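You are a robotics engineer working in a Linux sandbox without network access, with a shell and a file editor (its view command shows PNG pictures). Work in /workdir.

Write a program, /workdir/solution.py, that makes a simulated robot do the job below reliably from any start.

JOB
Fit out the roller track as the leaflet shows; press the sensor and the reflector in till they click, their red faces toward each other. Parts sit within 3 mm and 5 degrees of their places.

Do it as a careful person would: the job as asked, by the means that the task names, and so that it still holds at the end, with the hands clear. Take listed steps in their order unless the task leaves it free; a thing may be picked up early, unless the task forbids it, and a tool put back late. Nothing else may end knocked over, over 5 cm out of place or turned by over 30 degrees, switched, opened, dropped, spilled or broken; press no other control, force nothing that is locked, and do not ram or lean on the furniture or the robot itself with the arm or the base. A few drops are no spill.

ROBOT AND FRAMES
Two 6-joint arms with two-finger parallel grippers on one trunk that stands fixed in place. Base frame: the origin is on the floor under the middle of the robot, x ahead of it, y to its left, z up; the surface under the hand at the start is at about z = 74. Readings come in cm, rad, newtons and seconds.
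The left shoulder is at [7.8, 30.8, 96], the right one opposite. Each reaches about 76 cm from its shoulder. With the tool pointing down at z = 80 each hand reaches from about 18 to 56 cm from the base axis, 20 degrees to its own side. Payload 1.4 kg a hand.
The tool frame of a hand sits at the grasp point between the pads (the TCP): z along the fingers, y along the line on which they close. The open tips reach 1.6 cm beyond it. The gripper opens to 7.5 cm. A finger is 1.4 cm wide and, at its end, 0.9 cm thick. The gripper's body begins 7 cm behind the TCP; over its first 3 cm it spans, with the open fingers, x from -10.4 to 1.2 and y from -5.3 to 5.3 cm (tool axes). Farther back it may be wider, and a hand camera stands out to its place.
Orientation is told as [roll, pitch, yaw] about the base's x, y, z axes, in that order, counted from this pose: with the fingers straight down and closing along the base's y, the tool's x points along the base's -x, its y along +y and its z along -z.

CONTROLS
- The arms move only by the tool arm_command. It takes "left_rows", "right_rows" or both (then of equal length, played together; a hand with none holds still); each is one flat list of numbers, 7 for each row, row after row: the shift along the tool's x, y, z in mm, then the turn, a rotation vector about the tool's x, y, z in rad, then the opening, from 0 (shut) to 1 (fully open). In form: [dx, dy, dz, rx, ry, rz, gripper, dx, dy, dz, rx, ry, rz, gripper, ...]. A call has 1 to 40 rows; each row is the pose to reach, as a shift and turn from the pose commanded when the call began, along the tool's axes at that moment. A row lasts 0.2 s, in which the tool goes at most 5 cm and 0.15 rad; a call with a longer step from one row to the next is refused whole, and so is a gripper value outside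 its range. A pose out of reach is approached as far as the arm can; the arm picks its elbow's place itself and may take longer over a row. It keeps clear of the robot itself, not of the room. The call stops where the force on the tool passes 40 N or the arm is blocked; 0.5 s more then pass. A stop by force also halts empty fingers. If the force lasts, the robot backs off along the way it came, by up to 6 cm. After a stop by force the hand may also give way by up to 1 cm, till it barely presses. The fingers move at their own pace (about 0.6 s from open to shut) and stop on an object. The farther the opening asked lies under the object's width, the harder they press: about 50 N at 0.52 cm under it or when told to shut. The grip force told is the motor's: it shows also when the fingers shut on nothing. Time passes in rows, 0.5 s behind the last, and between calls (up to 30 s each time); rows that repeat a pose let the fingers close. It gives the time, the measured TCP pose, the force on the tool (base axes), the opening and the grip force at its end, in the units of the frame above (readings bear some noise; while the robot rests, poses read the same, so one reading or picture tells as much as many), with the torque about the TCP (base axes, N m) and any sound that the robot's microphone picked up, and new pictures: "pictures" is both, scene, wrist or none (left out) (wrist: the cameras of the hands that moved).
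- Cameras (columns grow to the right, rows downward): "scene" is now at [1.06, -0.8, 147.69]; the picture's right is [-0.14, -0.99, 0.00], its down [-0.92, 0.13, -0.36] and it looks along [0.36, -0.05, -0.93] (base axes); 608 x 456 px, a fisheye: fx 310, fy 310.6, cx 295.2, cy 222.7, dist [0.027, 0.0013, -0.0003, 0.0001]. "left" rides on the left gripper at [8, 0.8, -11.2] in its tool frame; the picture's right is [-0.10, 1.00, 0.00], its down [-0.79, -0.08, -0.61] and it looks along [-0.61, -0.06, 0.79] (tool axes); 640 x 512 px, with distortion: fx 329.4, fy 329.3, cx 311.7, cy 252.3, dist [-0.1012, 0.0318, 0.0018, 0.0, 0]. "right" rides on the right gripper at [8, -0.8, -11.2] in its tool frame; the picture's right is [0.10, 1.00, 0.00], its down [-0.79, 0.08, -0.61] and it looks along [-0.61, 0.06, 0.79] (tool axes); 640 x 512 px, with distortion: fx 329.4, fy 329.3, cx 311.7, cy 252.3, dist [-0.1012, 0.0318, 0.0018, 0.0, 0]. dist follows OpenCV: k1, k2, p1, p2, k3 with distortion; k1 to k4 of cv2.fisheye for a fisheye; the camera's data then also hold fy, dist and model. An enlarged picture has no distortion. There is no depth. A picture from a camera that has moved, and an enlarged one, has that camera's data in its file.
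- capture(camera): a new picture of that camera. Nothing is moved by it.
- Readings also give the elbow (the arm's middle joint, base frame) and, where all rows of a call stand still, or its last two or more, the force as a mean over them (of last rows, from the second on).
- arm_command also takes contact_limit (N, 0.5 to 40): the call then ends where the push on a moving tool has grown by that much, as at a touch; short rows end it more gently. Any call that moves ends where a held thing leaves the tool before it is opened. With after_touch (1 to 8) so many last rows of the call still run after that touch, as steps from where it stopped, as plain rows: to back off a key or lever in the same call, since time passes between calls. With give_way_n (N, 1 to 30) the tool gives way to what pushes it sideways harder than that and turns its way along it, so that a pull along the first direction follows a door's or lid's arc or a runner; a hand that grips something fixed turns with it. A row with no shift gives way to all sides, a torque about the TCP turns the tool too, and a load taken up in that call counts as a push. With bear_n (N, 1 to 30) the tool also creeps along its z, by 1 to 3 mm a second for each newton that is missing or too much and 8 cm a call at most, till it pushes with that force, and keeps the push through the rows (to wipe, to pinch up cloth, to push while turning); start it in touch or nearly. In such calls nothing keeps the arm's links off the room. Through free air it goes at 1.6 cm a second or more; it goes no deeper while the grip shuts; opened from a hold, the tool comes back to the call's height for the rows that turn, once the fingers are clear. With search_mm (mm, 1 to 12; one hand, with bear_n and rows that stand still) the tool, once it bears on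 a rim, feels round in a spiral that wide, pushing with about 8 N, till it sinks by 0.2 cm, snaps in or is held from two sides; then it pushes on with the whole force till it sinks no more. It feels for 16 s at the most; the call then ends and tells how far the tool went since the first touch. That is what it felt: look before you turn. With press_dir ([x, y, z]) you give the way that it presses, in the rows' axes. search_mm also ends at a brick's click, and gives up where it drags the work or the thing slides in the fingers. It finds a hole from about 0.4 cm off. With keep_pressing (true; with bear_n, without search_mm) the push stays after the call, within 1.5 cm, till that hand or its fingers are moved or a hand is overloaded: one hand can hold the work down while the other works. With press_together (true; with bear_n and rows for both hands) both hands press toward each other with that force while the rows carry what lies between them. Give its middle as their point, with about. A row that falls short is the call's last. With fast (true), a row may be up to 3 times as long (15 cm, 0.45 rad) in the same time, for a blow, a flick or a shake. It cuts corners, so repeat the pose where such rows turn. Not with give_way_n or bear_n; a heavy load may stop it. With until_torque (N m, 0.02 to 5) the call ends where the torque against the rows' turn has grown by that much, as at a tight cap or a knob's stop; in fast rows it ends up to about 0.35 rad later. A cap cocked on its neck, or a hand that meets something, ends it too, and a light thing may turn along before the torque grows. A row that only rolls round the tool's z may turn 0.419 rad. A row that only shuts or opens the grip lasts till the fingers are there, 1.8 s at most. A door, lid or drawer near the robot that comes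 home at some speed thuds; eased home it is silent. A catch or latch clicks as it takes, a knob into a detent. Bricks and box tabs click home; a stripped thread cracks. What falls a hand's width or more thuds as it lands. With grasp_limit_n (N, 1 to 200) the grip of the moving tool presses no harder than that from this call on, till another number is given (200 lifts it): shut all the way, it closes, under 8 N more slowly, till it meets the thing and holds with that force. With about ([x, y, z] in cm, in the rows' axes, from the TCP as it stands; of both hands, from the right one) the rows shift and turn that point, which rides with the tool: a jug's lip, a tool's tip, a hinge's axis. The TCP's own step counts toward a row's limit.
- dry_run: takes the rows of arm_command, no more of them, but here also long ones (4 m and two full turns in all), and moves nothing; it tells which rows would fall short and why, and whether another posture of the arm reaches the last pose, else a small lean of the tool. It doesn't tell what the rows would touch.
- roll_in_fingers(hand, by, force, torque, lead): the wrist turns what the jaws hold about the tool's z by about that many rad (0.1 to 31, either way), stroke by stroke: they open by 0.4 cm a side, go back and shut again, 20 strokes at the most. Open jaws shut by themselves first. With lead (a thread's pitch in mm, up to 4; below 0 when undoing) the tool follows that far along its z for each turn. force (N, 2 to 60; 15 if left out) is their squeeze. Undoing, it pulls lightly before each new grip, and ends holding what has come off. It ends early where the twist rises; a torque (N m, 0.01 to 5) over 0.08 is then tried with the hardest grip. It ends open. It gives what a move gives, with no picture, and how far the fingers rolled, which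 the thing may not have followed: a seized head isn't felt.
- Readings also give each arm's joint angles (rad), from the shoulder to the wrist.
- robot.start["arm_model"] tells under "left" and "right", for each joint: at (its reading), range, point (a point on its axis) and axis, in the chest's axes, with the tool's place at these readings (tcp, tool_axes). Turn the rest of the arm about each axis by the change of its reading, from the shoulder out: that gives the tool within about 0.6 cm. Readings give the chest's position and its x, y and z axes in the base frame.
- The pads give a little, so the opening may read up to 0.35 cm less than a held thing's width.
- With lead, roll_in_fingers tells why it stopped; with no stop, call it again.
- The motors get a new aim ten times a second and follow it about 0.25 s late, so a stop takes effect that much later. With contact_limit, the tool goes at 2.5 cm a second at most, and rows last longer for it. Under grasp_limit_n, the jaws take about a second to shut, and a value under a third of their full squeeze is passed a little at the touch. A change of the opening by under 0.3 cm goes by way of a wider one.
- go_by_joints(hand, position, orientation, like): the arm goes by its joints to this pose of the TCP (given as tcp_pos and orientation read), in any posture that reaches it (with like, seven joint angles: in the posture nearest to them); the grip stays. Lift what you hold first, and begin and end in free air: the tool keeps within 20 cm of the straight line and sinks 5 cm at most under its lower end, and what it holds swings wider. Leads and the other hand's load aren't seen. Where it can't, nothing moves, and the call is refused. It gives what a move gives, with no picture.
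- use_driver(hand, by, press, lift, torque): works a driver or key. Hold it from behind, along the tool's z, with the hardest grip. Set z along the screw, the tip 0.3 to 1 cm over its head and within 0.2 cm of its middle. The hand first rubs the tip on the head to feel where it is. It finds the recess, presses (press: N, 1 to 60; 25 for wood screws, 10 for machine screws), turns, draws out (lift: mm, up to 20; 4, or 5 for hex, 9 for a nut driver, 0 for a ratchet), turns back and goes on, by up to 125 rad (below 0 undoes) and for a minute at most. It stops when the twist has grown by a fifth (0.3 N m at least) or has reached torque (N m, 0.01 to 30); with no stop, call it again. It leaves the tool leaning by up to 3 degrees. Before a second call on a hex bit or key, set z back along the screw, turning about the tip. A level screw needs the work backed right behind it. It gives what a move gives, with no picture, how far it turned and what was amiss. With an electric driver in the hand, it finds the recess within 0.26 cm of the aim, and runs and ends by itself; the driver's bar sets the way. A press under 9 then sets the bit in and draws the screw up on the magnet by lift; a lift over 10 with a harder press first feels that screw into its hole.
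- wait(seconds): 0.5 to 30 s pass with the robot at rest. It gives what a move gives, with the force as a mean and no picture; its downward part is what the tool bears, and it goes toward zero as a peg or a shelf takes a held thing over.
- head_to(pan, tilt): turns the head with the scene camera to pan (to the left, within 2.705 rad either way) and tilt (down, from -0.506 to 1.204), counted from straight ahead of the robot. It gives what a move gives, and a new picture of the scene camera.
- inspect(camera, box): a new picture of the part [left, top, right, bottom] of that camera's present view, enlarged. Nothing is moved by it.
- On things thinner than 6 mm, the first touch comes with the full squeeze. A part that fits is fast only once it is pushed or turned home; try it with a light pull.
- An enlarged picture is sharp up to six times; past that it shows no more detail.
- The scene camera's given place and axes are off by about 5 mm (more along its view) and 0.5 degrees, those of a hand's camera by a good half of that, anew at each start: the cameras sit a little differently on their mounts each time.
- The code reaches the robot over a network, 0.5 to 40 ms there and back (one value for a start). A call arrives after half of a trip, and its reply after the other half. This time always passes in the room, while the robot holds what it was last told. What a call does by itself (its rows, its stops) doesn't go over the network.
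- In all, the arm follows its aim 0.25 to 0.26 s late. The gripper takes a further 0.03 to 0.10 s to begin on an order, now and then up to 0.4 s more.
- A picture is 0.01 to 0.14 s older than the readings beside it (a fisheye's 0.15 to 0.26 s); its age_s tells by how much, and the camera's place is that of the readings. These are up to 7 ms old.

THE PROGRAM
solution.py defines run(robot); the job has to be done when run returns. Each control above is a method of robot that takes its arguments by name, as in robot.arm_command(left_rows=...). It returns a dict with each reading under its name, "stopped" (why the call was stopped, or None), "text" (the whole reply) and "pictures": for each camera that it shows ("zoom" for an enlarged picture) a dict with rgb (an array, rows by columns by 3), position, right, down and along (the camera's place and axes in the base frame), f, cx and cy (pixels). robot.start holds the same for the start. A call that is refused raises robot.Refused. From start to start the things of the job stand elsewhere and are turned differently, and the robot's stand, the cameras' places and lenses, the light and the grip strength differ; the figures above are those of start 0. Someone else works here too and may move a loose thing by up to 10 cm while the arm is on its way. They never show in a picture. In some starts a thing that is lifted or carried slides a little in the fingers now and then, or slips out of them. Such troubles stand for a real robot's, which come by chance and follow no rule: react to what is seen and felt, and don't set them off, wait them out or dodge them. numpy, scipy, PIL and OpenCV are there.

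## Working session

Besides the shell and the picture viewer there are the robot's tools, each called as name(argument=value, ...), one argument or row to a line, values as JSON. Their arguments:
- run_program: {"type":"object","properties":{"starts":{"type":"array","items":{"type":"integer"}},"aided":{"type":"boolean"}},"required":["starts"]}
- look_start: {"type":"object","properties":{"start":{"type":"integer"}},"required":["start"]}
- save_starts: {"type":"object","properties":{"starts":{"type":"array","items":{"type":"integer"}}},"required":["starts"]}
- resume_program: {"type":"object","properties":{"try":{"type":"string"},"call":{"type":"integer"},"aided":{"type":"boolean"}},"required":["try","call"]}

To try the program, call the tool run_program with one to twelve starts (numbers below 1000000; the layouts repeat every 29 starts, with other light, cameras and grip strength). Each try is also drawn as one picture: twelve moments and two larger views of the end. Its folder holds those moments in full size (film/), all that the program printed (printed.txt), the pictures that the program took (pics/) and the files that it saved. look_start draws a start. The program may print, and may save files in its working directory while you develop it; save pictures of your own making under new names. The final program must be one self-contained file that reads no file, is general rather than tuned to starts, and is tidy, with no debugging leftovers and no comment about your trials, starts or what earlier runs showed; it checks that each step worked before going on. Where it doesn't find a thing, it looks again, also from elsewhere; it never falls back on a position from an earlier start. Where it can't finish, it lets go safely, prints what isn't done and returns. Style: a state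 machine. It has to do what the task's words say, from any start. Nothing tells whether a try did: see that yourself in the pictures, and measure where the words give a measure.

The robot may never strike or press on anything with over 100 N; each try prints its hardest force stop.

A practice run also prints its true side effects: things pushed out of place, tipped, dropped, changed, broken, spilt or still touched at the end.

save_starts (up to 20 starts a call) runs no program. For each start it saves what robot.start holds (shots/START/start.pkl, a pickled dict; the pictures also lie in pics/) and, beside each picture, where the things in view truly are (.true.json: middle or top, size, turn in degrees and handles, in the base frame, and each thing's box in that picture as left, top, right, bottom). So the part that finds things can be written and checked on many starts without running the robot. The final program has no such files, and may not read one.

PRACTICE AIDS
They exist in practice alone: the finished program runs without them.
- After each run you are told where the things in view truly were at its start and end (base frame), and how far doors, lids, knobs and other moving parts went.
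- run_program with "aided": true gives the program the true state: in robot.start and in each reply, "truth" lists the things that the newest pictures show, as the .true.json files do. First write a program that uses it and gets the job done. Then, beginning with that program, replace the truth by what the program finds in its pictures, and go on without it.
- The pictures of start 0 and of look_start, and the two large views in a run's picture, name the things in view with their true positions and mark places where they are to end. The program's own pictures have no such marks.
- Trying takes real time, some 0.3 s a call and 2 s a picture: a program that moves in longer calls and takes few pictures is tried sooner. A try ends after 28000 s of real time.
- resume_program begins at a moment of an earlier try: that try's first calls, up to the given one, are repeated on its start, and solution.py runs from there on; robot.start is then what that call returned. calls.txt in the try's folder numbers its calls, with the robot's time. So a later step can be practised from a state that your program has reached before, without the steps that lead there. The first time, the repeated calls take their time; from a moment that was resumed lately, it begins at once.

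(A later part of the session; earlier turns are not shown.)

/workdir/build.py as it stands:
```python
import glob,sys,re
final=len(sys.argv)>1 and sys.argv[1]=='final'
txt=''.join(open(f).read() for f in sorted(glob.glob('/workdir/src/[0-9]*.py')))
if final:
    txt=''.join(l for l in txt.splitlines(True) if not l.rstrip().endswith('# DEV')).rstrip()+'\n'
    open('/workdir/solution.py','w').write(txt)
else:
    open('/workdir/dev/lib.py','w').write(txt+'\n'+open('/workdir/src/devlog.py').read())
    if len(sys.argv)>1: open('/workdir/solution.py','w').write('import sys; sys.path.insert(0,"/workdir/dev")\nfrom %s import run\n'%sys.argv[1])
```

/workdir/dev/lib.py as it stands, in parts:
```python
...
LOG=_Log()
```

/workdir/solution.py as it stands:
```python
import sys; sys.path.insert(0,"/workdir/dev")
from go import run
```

run_program(
  starts=[95,124,153,89,98,91],
)

```text
start 95: the program ran to its end; ended at 1112 s after 588 calls; force stops 0; side effects: none; picture: runs/036_start95/film.png
truly, at the start (base frame, cm): steel roller middle [34.1, 11.3, 75.1], turned 2.0 degrees; steel roller middle [37.1, 41.4, 75.1], turned 88.0 degrees; brake roller middle [63.5, 22.1, 75.1], turned -134.0 degrees; steel roller middle [47.7, 37.8, 75.6], turned 9.0 degrees; steel roller middle [53.4, 25.5, 75.7], turned -17.0 degrees; brake roller middle [43.1, -6.9, 75.9], turned 171.0 degrees; steel roller middle [47.3, 14.2, 75.1], turned 107.0 degrees; side guide middle [47.0, -31.4, 74.9], turned 0.0 degrees; side guide middle [58.5, -38.8, 74.9], turned -8.0 degrees; end stop middle [54.7, -44.8, 77.6], turned -90.0 degrees; light sensor middle [38.5, -36.4, 76.1], turned -170.0 degrees; reflector middle [55.8, -16.1, 76.4], turned 101.0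 degrees; blanking block middle [28.5, -70.0, 75.7], turned -90.0 degrees; solenoid valve middle [18.5, -70.0, 76.3], turned -90.0 degrees; solenoid valve middle [38.5, -74.0, 76.3], turned -90.0 degrees; solenoid valve middle [28.5, -78.0, 76.3], turned -90.0 degrees
truly, at the end (base frame, cm): steel roller middle [44.8, -17.0, 78.5], turned -90.0 degrees; steel roller middle [44.8, 3.0, 78.5], turned 90.0 degrees; brake roller middle [44.6, -13.1, 78.5], turned -90.0 degrees; steel roller middle [44.7, 7.0, 78.5], turned 90.0 degrees; steel roller middle [44.7, -5.1, 78.5], turned -90.0 degrees; brake roller middle [44.7, -1.0, 78.5], turned -90.0 degrees; steel roller middle [44.8, -9.0, 78.5], turned 90.0 degrees; side guide middle [49.9, -5.0, 80.4], turned 90.0 degrees; side guide middle [39.5, -5.0, 80.4], turned 90.0 degrees; end stop middle [44.8, -20.6, 79.8], turned -90.0 degrees; light sensor middle [37.0, -17.0, 81.5], turned -90.0 degrees; reflector middle [52.0, -17.0, 81.8], turned -90.0 degrees; solenoid valve middle [18.5, -70.0, 76.3], turned -90.0 degrees; solenoid valve middle [18.5, -78.0, 76.3], turned -90.0 degrees; blanking block middle [28.5, -70.0, 75.7], turned -90.0 degrees; solenoid valve middle [28.5, -78.0, 76.3], turned -90.0 degrees
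The roller track is fitted out.

start 124: the program ran to its end; ended at 1141 s after 607 calls; force stops 0; side effects: none; picture: runs/036_start124/film.png
truly, at the start (base frame, cm): steel roller middle [34.1, 11.3, 75.1], turned 2.0 degrees; steel roller middle [37.1, 41.4, 75.1], turned 88.0 degrees; brake roller middle [63.4, 22.1, 75.1], turned -134.0 degrees; steel roller middle [47.7, 37.9, 75.6], turned 9.0 degrees; steel roller middle [53.4, 25.5, 75.7], turned -17.0 degrees; brake roller middle [43.1, -6.9, 75.9], turned 171.0 degrees; steel roller middle [47.3, 14.2, 75.1], turned 107.0 degrees; side guide middle [47.0, -31.4, 74.9], turned 0.0 degrees; side guide middle [58.5, -38.8, 74.9], turned -8.0 degrees; end stop middle [54.7, -44.8, 77.6], turned -90.0 degrees; light sensor middle [38.5, -36.4, 76.1], turned -170.0 degrees; reflector middle [55.8, -16.1, 76.4], turned 101.0 degrees; blanking block middle [28.5, -70.0, 75.7], turned -90.0 degrees; solenoid valve middle [18.5, -70.0, 76.3], turned -90.0 degrees; solenoid valve middle [38.5, -74.0, 76.3], turned -90.0 degrees; solenoid valve middle [28.5, -78.0, 76.3], turned -90.0 degrees
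truly, at the end (base frame, cm): steel roller middle [44.8, -17.0, 78.5], turned -90.0 degrees; steel roller middle [44.7, 3.0, 78.5], turned 90.0 degrees; brake roller middle [44.7, -13.0, 78.5], turned -90.0 degrees; steel roller middle [44.7, 7.0, 78.5], turned 90.0 degrees; steel roller middle [44.8, -5.0, 78.5], turned -90.0 degrees; brake roller middle [44.7, -1.0, 78.5], turned -90.0 degrees; steel roller middle [44.7, -9.0, 78.5], turned 90.0 degrees; side guide middle [49.9, -4.9, 80.4], turned 90.0 degrees; side guide middle [39.5, -4.9, 80.4], turned 90.0 degrees; end stop middle [44.7, -20.6, 79.8], turned -89.0 degrees; light sensor middle [37.0, -17.0, 81.5], turned -90.0 degrees; reflector middle [52.0, -17.0, 81.8], turned -90.0 degrees; solenoid valve middle [18.5, -70.0, 76.3], turned -90.0 degrees; solenoid valve middle [18.5, -78.0, 76.3], turned -90.0 degrees; blanking block middle [28.5, -70.0, 75.7], turned -90.0 degrees; solenoid valve middle [28.5, -78.0, 76.3], turned -90.0 degrees
The roller track is fitted out.

start 153: the program ran to its end; ended at 1095 s after 579 calls; force stops 0; side effects: none; picture: runs/036_start153/film.png
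truly, at the start (base frame, cm): steel roller middle [34.1, 11.3, 75.1], turned 2.0 degrees; steel roller middle [37.1, 41.4, 75.1], turned 88.0 degrees; brake roller middle [63.5, 22.1, 75.1], turned -134.0 degrees; steel roller middle [47.7, 37.8, 75.6], turned 9.0 degrees; steel roller middle [53.4, 25.5, 75.7], turned -17.0 degrees; brake roller middle [43.1, -6.9, 75.9], turned 171.0 degrees; steel roller middle [47.3, 14.2, 75.1], turned 107.0 degrees; side guide middle [47.0, -31.4, 74.9], turned 0.0 degrees; side guide middle [58.5, -38.8, 74.9], turned -8.0 degrees; end stop middle [54.7, -44.8, 77.6], turned -90.0 degrees; light sensor middle [38.5, -36.4, 76.1], turned -170.0 degrees; reflector middle [55.8, -16.1, 76.4], turned 101.0 degrees; blanking block middle [28.5, -70.0, 75.7], turned -90.0 degrees; solenoid valve middle [18.5, -70.0, 76.3], turned -90.0 degrees; pallet box middle [40.5, 50.6, 75.8], turned -90.0 degrees; solenoid valve middle [38.5, -74.0, 76.3], turned -90.0 degrees
truly, at the end (base frame, cm): steel roller middle [44.7, -17.0, 78.5], turned -90.0 degrees; steel roller middle [44.7, 2.9, 78.5], turned 90.0 degrees; brake roller middle [44.8, -13.0, 78.5], turned -90.0 degrees; steel roller middle [44.7, 7.0, 78.5], turned 90.0 degrees; steel roller middle [44.7, -5.1, 78.5], turned -90.0 degrees; brake roller middle [44.7, -1.0, 78.5], turned -90.0 degrees; steel roller middle [44.8, -9.0, 78.5], turned 90.0 degrees; side guide middle [49.9, -5.0, 80.4], turned 90.0 degrees; side guide middle [39.5, -5.0, 80.4], turned 90.0 degrees; end stop middle [44.6, -20.6, 79.8], turned -90.0 degrees; light sensor middle [37.0, -17.0, 81.5], turned -90.0 degrees; reflector middle [52.0, -17.0, 81.8], turned -89.0 degrees; solenoid valve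 middle [18.5, -70.0, 76.3], turned -90.0 degrees; solenoid valve middle [18.5, -78.0, 76.3], turned -90.0 degrees; blanking block middle [28.5, -70.0, 75.7], turned -90.0 degrees; solenoid valve middle [28.5, -78.0, 76.3], turned -90.0 degrees
The roller track is fitted out.

start 89: the program ran to its end; ended at 1435 s after 721 calls; force stops 0; side effects: none; picture: runs/036_start89/film.png
truly, at the start (base frame, cm): steel roller middle [50.9, 3.3, 75.9], turned 153.0 degrees; steel roller middle [55.7, 40.3, 75.1], turned 63.0 degrees; brake roller middle [66.7, 23.3, 75.1], turned 1.0 degrees; steel roller middle [45.4, 15.3, 75.1], turned -101.0 degrees; steel roller middle [42.4, 39.9, 75.1], turned -97.0 degrees; brake roller middle [53.3, 24.9, 75.7], turned -101.0 degrees; steel roller middle [57.9, -2.2, 75.9], turned -13.0 degrees; side guide middle [53.5, -31.1, 74.9], turned -1.0 degrees; side guide middle [55.4, -34.8, 74.9], turned -1.0 degrees; end stop middle [59.7, -44.8, 77.6], turned -90.0 degrees; light sensor middle [44.2, -53.1, 76.1], turned 59.0 degrees; reflector middle [49.5, -40.5, 76.4], turned 150.0 degrees; pallet box middle [45.5, 50.6, 75.8], turned -90.0 degrees; solenoid valve middle [23.5, -70.0, 76.3], turned -90.0 degrees; pallet box middle [45.5, 55.8, 75.8], turned -90.0 degrees; blanking block middle [33.5, -70.0, 75.7], turned -90.0 degrees
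truly, at the end (base frame, cm): steel roller middle [49.7, 3.0, 78.5], turned -90.0 degrees; steel roller middle [49.7, 7.0, 78.5], turned 90.0 degrees; brake roller middle [49.7, -1.0, 78.5], turned 90.0 degrees; steel roller middle [49.9, -17.0, 78.5], turned -90.0 degrees; steel roller middle [49.8, -5.0, 78.5], turned -90.0 degrees; brake roller middle [49.8, -12.9, 78.5], turned -90.0 degrees; steel roller middle [49.8, -9.0, 78.5], turned 90.0 degrees; side guide middle [44.5, -5.0, 80.4], turned 90.0 degrees; side guide middle [54.9, -4.9, 80.4], turned 90.0 degrees; end stop middle [49.6, -20.5, 79.8], turned -90.0 degrees; light sensor middle [42.0, -17.0, 81.5], turned -90.0 degrees; reflector middle [57.0, -17.0, 81.8], turned -91.0 degrees; solenoid valve middle [23.5, -70.0, 76.3], turned -90.0 degrees; solenoid valve middle [23.5, -78.0, 76.3], turned -90.0 degrees; blanking block middle [33.5, -70.0, 75.7], turned -90.0 degrees; solenoid valve middle [33.5, -78.0, 76.3], turned -90.0 degrees
Setback: the steel roller slipped out of the fingers.
Setback: the side guide slipped out of the fingers.
The roller track is fitted out.

start 98: the program ran to its end; ended at 1202 s after 626 calls; force stops 0; side effects: none; picture: runs/036_start98/film.png
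truly, at the start (base frame, cm): steel roller middle [42.7, 1.4, 75.9], turned 162.0 degrees; steel roller middle [52.6, 20.8, 75.8], turned 7.0 degrees; brake roller middle [42.7, 20.1, 75.1], turned -80.0 degrees; steel roller middle [40.5, 34.4, 75.7], turned -90.0 degrees; steel roller middle [66.5, 23.5, 75.1], turned 118.0 degrees; brake roller middle [40.5, 29.6, 75.7], turned -90.0 degrees; steel roller middle [31.7, 46.5, 75.1], turned -42.0 degrees; side guide middle [48.7, -27.2, 74.9], turned 0.0 degrees; side guide middle [57.4, -34.4, 74.9], turned 0.0 degrees; end stop middle [54.7, -39.8, 77.6], turned -90.0 degrees; light sensor middle [55.3, -21.7, 76.1], turned 115.0 degrees; reflector middle [55.0, -46.1, 76.4], turned -110.0 degrees; blanking block middle [28.5, -65.0, 75.7], turned -90.0 degrees; solenoid valve middle [38.5, -69.0, 76.3], turned -90.0 degrees; solenoid valve middle [28.5, -73.0, 76.3], turned -90.0 degrees; pallet box middle [40.5, 55.6, 75.8], turned -90.0 degrees
truly, at the end (base frame, cm): steel roller middle [44.8, 7.9, 78.5], turned -90.0 degrees; steel roller middle [44.8, -4.1, 78.5], turned 90.0 degrees; brake roller middle [44.8, -8.1, 78.5], turned -90.0 degrees; steel roller middle [44.8, 0.0, 78.5], turned -90.0 degrees; steel roller middle [44.8, -12.0, 78.5], turned 90.0 degrees; brake roller middle [44.6, 4.0, 78.5], turned -90.0 degrees; steel roller middle [44.7, 12.0, 78.5], turned -90.0 degrees; side guide middle [39.5, 0.0, 80.4], turned 90.0 degrees; side guide middle [49.9, 0.0, 80.4], turned 90.0 degrees; end stop middle [44.8, -15.6, 79.8], turned -90.0 degrees; light sensor middle [37.0, -12.0, 81.5], turned -90.0 degrees; reflector middle [52.0, -12.0, 81.8], turned -90.0 degrees; solenoid valve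 middle [18.5, -65.0, 76.3], turned -90.0 degrees; solenoid valve middle [18.5, -73.0, 76.3], turned -90.0 degrees; blanking block middle [28.5, -65.0, 75.7], turned -90.0 degrees; solenoid valve middle [28.5, -73.0, 76.3], turned -90.0 degrees
The roller track is fitted out.

start 91: the program ran to its end; ended at 991 s after 571 calls; force stops 0; side effects: none; picture: runs/036_start91/film.png
truly, at the start (base frame, cm): steel roller middle [35.5, 24.8, 75.7], turned -90.0 degrees; steel roller middle [39.3, 43.2, 75.1], turned 92.0 degrees; brake roller middle [63.0, 33.3, 75.1], turned -155.0 degrees; steel roller middle [33.7, 16.4, 75.9], turned -77.0 degrees; steel roller middle [57.5, 42.5, 75.1], turned -99.0 degrees; brake roller middle [46.6, 21.5, 75.6], turned 0.0 degrees; steel roller middle [33.4, 47.3, 75.1], turned -88.0 degrees; side guide middle [42.9, -27.9, 74.9], turned 2.0 degrees; side guide middle [41.4, -32.5, 74.9], turned 1.0 degrees; end stop middle [49.7, -39.8, 77.6], turned -90.0 degrees; light sensor middle [60.8, -42.6, 76.1], turned 161.0 degrees; reflector middle [50.9, -14.0, 76.4], turned -99.0 degrees; blanking block middle [23.5, -65.0, 75.7], turned -90.0 degrees; solenoid valve middle [33.5, -69.0, 76.3], turned -90.0 degrees; solenoid valve middle [23.5, -73.0, 76.3], turned -90.0 degrees; leaflet middle [63.6, -2.5, 87.3], turned -90.0 degrees
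truly, at the end (base frame, cm): steel roller middle [39.6, -4.0, 78.5], turned -90.0 degrees; steel roller middle [39.9, -12.0, 78.5], turned 90.0 degrees; brake roller middle [39.6, 4.0, 78.5], turned -90.0 degrees; steel roller middle [39.8, 8.0, 78.5], turned -90.0 degrees; steel roller middle [39.8, 12.0, 78.5], turned -90.0 degrees; brake roller middle [39.8, -8.0, 78.5], turned 90.0 degrees; steel roller middle [39.7, 0.0, 78.5], turned -90.0 degrees; side guide middle [44.9, 0.1, 80.4], turned 90.0 degrees; side guide middle [34.5, 0.1, 80.4], turned 90.0 degrees; end stop middle [39.6, -15.5, 79.8], turned -90.0 degrees; light sensor middle [32.0, -12.0, 81.5], turned -90.0 degrees; reflector middle [47.0, -12.0, 81.8], turned -90.0 degrees; solenoid valve middle [13.5, -65.0, 76.3], turned -90.0 degrees; solenoid valve middle [13.5, -73.0, 76.3], turned -90.0 degrees; blanking block middle [23.5, -65.0, 75.7], turned -90.0 degrees; solenoid valve middle [23.5, -73.0, 76.3], turned -90.0 degrees
The roller track is fitted out.
```

```bash
cd /workdir && for r in 036_start89 030_start60; do grep -B16 "SETBACK the side guide slipped" runs/$r/log.txt | cut -c1-200; grep "MOVE side" runs/$r/log.txt; done; grep -B28 "SETBACK the steel roller slipped" runs/036_start89/log.txt | grep -v "^  f" | cut -c1-200; grep "MOVE steel" runs/036_start89/log.txt | tail -4
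```

```text
  f176 locate e0.70 p1.00 s0.26 at[-0.04 0.02 -0.00][-0.0 0.3 -0.0] sd[0.023 0.008 0.020]
  f177 part side guide e0.88 p0.93 s0.84 at[5.70 -28.60 0.88][-0.3 -0.3 88.9] sd[0.045 0.010 0.038]
  c515 r n6  at[-0.07 -28.47 4.88] lag[-0.08 0.06 -0.20] w4.19 F[0 0 1] 
  c516 r n6  at[-0.19 -28.56 4.23] lag[-0.05 0.14 -0.14] w4.19 F[0 0 3] 
  c517 r n6  at[-0.27 -28.51 3.55] lag[0.01 0.14 -0.07] w4.19 F[-1 0 1] 
  c518 r n3  at[-0.23 -28.52 3.33] lag[0.00 0.17 -0.11] w4.19 F[-1 0 0] 
  c519 r n6  at[-0.18 -28.51 3.06] lag[-0.05 0.19 -0.14] w4.19 F[0 -1 2] 
  c520 r n6  at[-0.29 -28.42 2.76] lag[0.04 0.12 -0.14] w4.19 F[-0 -0 2] 
  c521 r n6  at[-0.33 -28.43 2.31] lag[0.12 0.09 0.02] w4.19 F[-1 1 1] 
  c522 r n4  at[-0.32 -28.47 2.06] lag[0.17 0.10 0.04] w4.19 F[-3 0 2] 
  # at grip [0.10 -0.01 0.03][-0.1 -0.3 -0.0]
  c523 r n4  at[-0.30 -28.44 2.05] lag[0.15 0.07 0.05] w1.47 F[-1 0 0] 
== carry call 523 t 1078 real 1064
  c524 r n7  at[-0.85 -28.35 3.73] lag[0.71 -0.02 0.87] w1.47 F[-1 -1 -1] 
  c525 r n4  at[-0.38 -28.52 8.49] lag[0.25 0.08 0.67] w0.00 F[-1 1 -1] 
== recover call 525 t 1081 real 1068
  # SETBACK the side guide slipped out of the fingers
  MOVE side guide right from [3.8 -24.8 1.0] to [-5.2 1.3 6.4] cost 3.9 tilt 0/0 spin 0 pad [0.0 -3.2] depth 1.20 gap 0.50/1.30
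  MOVE side guide right from [5.7 -28.6 1.0] to [5.2 1.3 6.4] cost 3.0 tilt 22/22 spin 0 pad [0.0 -5.4] depth 1.35 gap 1.30/1.30
  MOVE side guide right from [4.8 -28.7 1.0] to [5.2 1.3 6.4] cost 3.1 tilt 30/29 spin 0 pad [0.0 -5.4] depth 1.35 gap 1.30/1.30
  f160 locate e0.66 p1.00 s0.26 at[0.03 -0.01 0.10][0.0 0.0 -0.0] sd[0.024 0.009 0.022]
  f161 part side guide e0.87 p0.92 s0.84 at[5.66 -28.56 0.90][-0.0 0.2 88.7] sd[0.052 0.007 0.047]
  c491 r n6  at[-0.28 -28.58 4.82] lag[-0.22 0.58 0.25] w4.21 F[0 -0 1] 
  c492 r n6  at[-0.33 -28.52 4.16] lag[-0.15 0.62 0.31] w4.21 F[-0 -1 1] 
  c493 r n6  at[-0.25 -28.51 3.64] lag[-0.19 0.67 0.23] w4.21 F[0 -0 1] 
  c494 r n3  at[-0.26 -28.49 3.37] lag[-0.18 0.70 0.22] w4.21 F[0 1 1] 
  c495 r n6  at[-0.30 -28.46 2.98] lag[-0.13 0.71 0.31] w4.21 F[1 -1 1] 
  c496 r n6  at[-0.25 -28.46 2.69] lag[-0.15 0.74 0.30] w4.21 F[0 -1 1] 
  c497 r n6  at[-0.27 -28.30 2.41] lag[-0.13 0.60 0.29] w4.21 F[-2 0 1] 
  c498 r n5  at[-0.36 -28.34 2.03] lag[-0.03 0.57 0.41] w4.21 F[-2 0 1] 
  # at grip [0.11 -0.08 0.13][-0.0 -0.5 -0.2]
  c499 r n4  at[-0.24 -28.40 2.05] lag[-0.15 0.63 0.40] w1.47 F[-0 -1 0] 
== carry call 499 t 1029 real 1277
  c500 r n7  at[-0.93 -28.29 3.57] lag[0.54 0.52 1.37] w1.47 F[-3 1 -3] 
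  c501 r n4  at[-0.41 -28.43 8.51] lag[0.09 0.63 0.99] w0.00 F[-2 0 -3] 
== recover call 501 t 1032 real 1279
  # SETBACK the side guide slipped out of the fingers
  MOVE side guide right from [3.8 -24.8 1.0] to [-5.2 1.3 6.4] cost 3.9 tilt 0/0 spin 0 pad [0.0 -3.2] depth 1.20 gap 0.50/1.30
  MOVE side guide right from [5.6 -28.6 1.0] to [5.2 1.3 6.4] cost 2.9 tilt 22/22 spin 0 pad [0.0 -5.4] depth 1.35 gap 1.30/1.30
  MOVE side guide right from [4.7 -28.2 1.0] to [5.2 1.3 6.4] cost 3.0 tilt 22/22 spin 0 pad [0.0 -5.4] depth 1.35 gap 1.30/1.30
  # placed [-0.07 0.04 -0.06][-0.0 -0.2 0.1]
== choose call 186 t 396 real 406
  MOVE steel roller left from [6.0 46.6 1.1] to [0.0 13.3 4.5] cost 5.0 tilt 14/15 spin 0 pad [0.0 0.0] depth 1.10 gap 0.80/1.30
== approach call 186 t 396 real 407
  c187 l n13  at[5.80 46.69 9.26] lag[-0.02 0.05 -0.09] w3.85 F[4 1 -1] 
== grasp call 188 t 402 real 413
  c189 l n6  at[5.92 46.58 5.51] lag[-0.20 0.22 -0.47] w3.85 F[1 0 2] 
  c191 l n6  at[5.56 46.80 4.65] lag[0.06 0.10 -0.18] w3.85 F[2 -0 0] 
  c192 l n6  at[5.68 46.78 4.22] lag[0.04 0.11 -0.35] w3.85 F[6 1 -1] 
  c193 l n6  at[5.64 46.83 3.23] lag[0.11 0.06 0.03] w3.85 F[2 1 -0] 
  c194 l n6  at[5.82 46.72 3.15] lag[-0.02 0.13 -0.19] w3.85 F[7 1 -0] 
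  c195 l n6  at[5.69 46.79 2.99] lag[0.06 0.10 -0.33] w3.85 F[-2 -1 -0] 
  c196 l n6  at[5.76 46.79 2.68] lag[0.01 0.09 -0.32] w3.85 F[-2 -1 0] 
  c197 l n6  at[5.81 46.80 2.41] lag[-0.06 0.07 -0.35] w3.85 F[-0 1 1] 
  c198 l n5  at[5.83 46.83 2.17] lag[-0.13 0.03 -0.37] w3.85 F[1 -0 0] 
  # at grip [-0.10 -0.05 -0.03][0.1 0.2 -0.1]
  c199 l n4  at[5.79 46.82 2.13] lag[-0.09 0.04 -0.33] w2.04 F[3 1 1] 
== carry call 199 t 422 real 422
  c200 l n7  at[5.25 46.72 3.57] lag[0.44 0.14 0.73] w2.04 F[1 0 -2] 
  c201 l n3  at[5.25 46.89 5.12] lag[0.40 0.16 0.74] w2.04 F[1 0 -2] 
  c202 l n15  at[5.30 32.23 8.23] lag[-5.55 -18.93 3.64] w0.00 F[5 0 0] stopped in row 9 (left hand): the held thing left the tool; the commanded pose is now the measured one
== recover call 202 t 427 real 426
  # SETBACK the steel roller slipped out of the fingers
  MOVE steel roller left from [-7.3 46.2 1.1] to [0.0 1.3 4.5] cost 7.4 tilt 22/22 spin 0 pad [-0.8 0.0] depth 1.25 gap 0.80/0.50
  MOVE steel roller right from [-4.4 21.6 1.2] to [0.0 -10.7 4.5] cost 8.4 tilt 37/37 spin 6 pad [0.0 0.0] depth 1.75 gap 0.80/0.50
  MOVE steel roller left from [8.2 4.1 1.9] to [-4.2 29.1 1.7] ASIDE cost 55.4 tilt 15/7 spin -13 pad [5.1 0.0] depth 1.26 gap 0.10/1.30
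  MOVE steel roller left from [-4.0 28.9 1.7] to [0.0 -2.7 4.5] cost 6.4 tilt 29/29 spin 0 pad [-1.6 0.0] depth 1.40 gap 1.30/0.50
```

```bash
cd /workdir && python build.py final && python dev/lint.py && grep -c "LOG\|DEV" solution.py; cp -r src /tmp/src_ctx10b; cp solution.py /tmp/final_v1.py
```

```text
longest line 154 lines>140: 16
0
```

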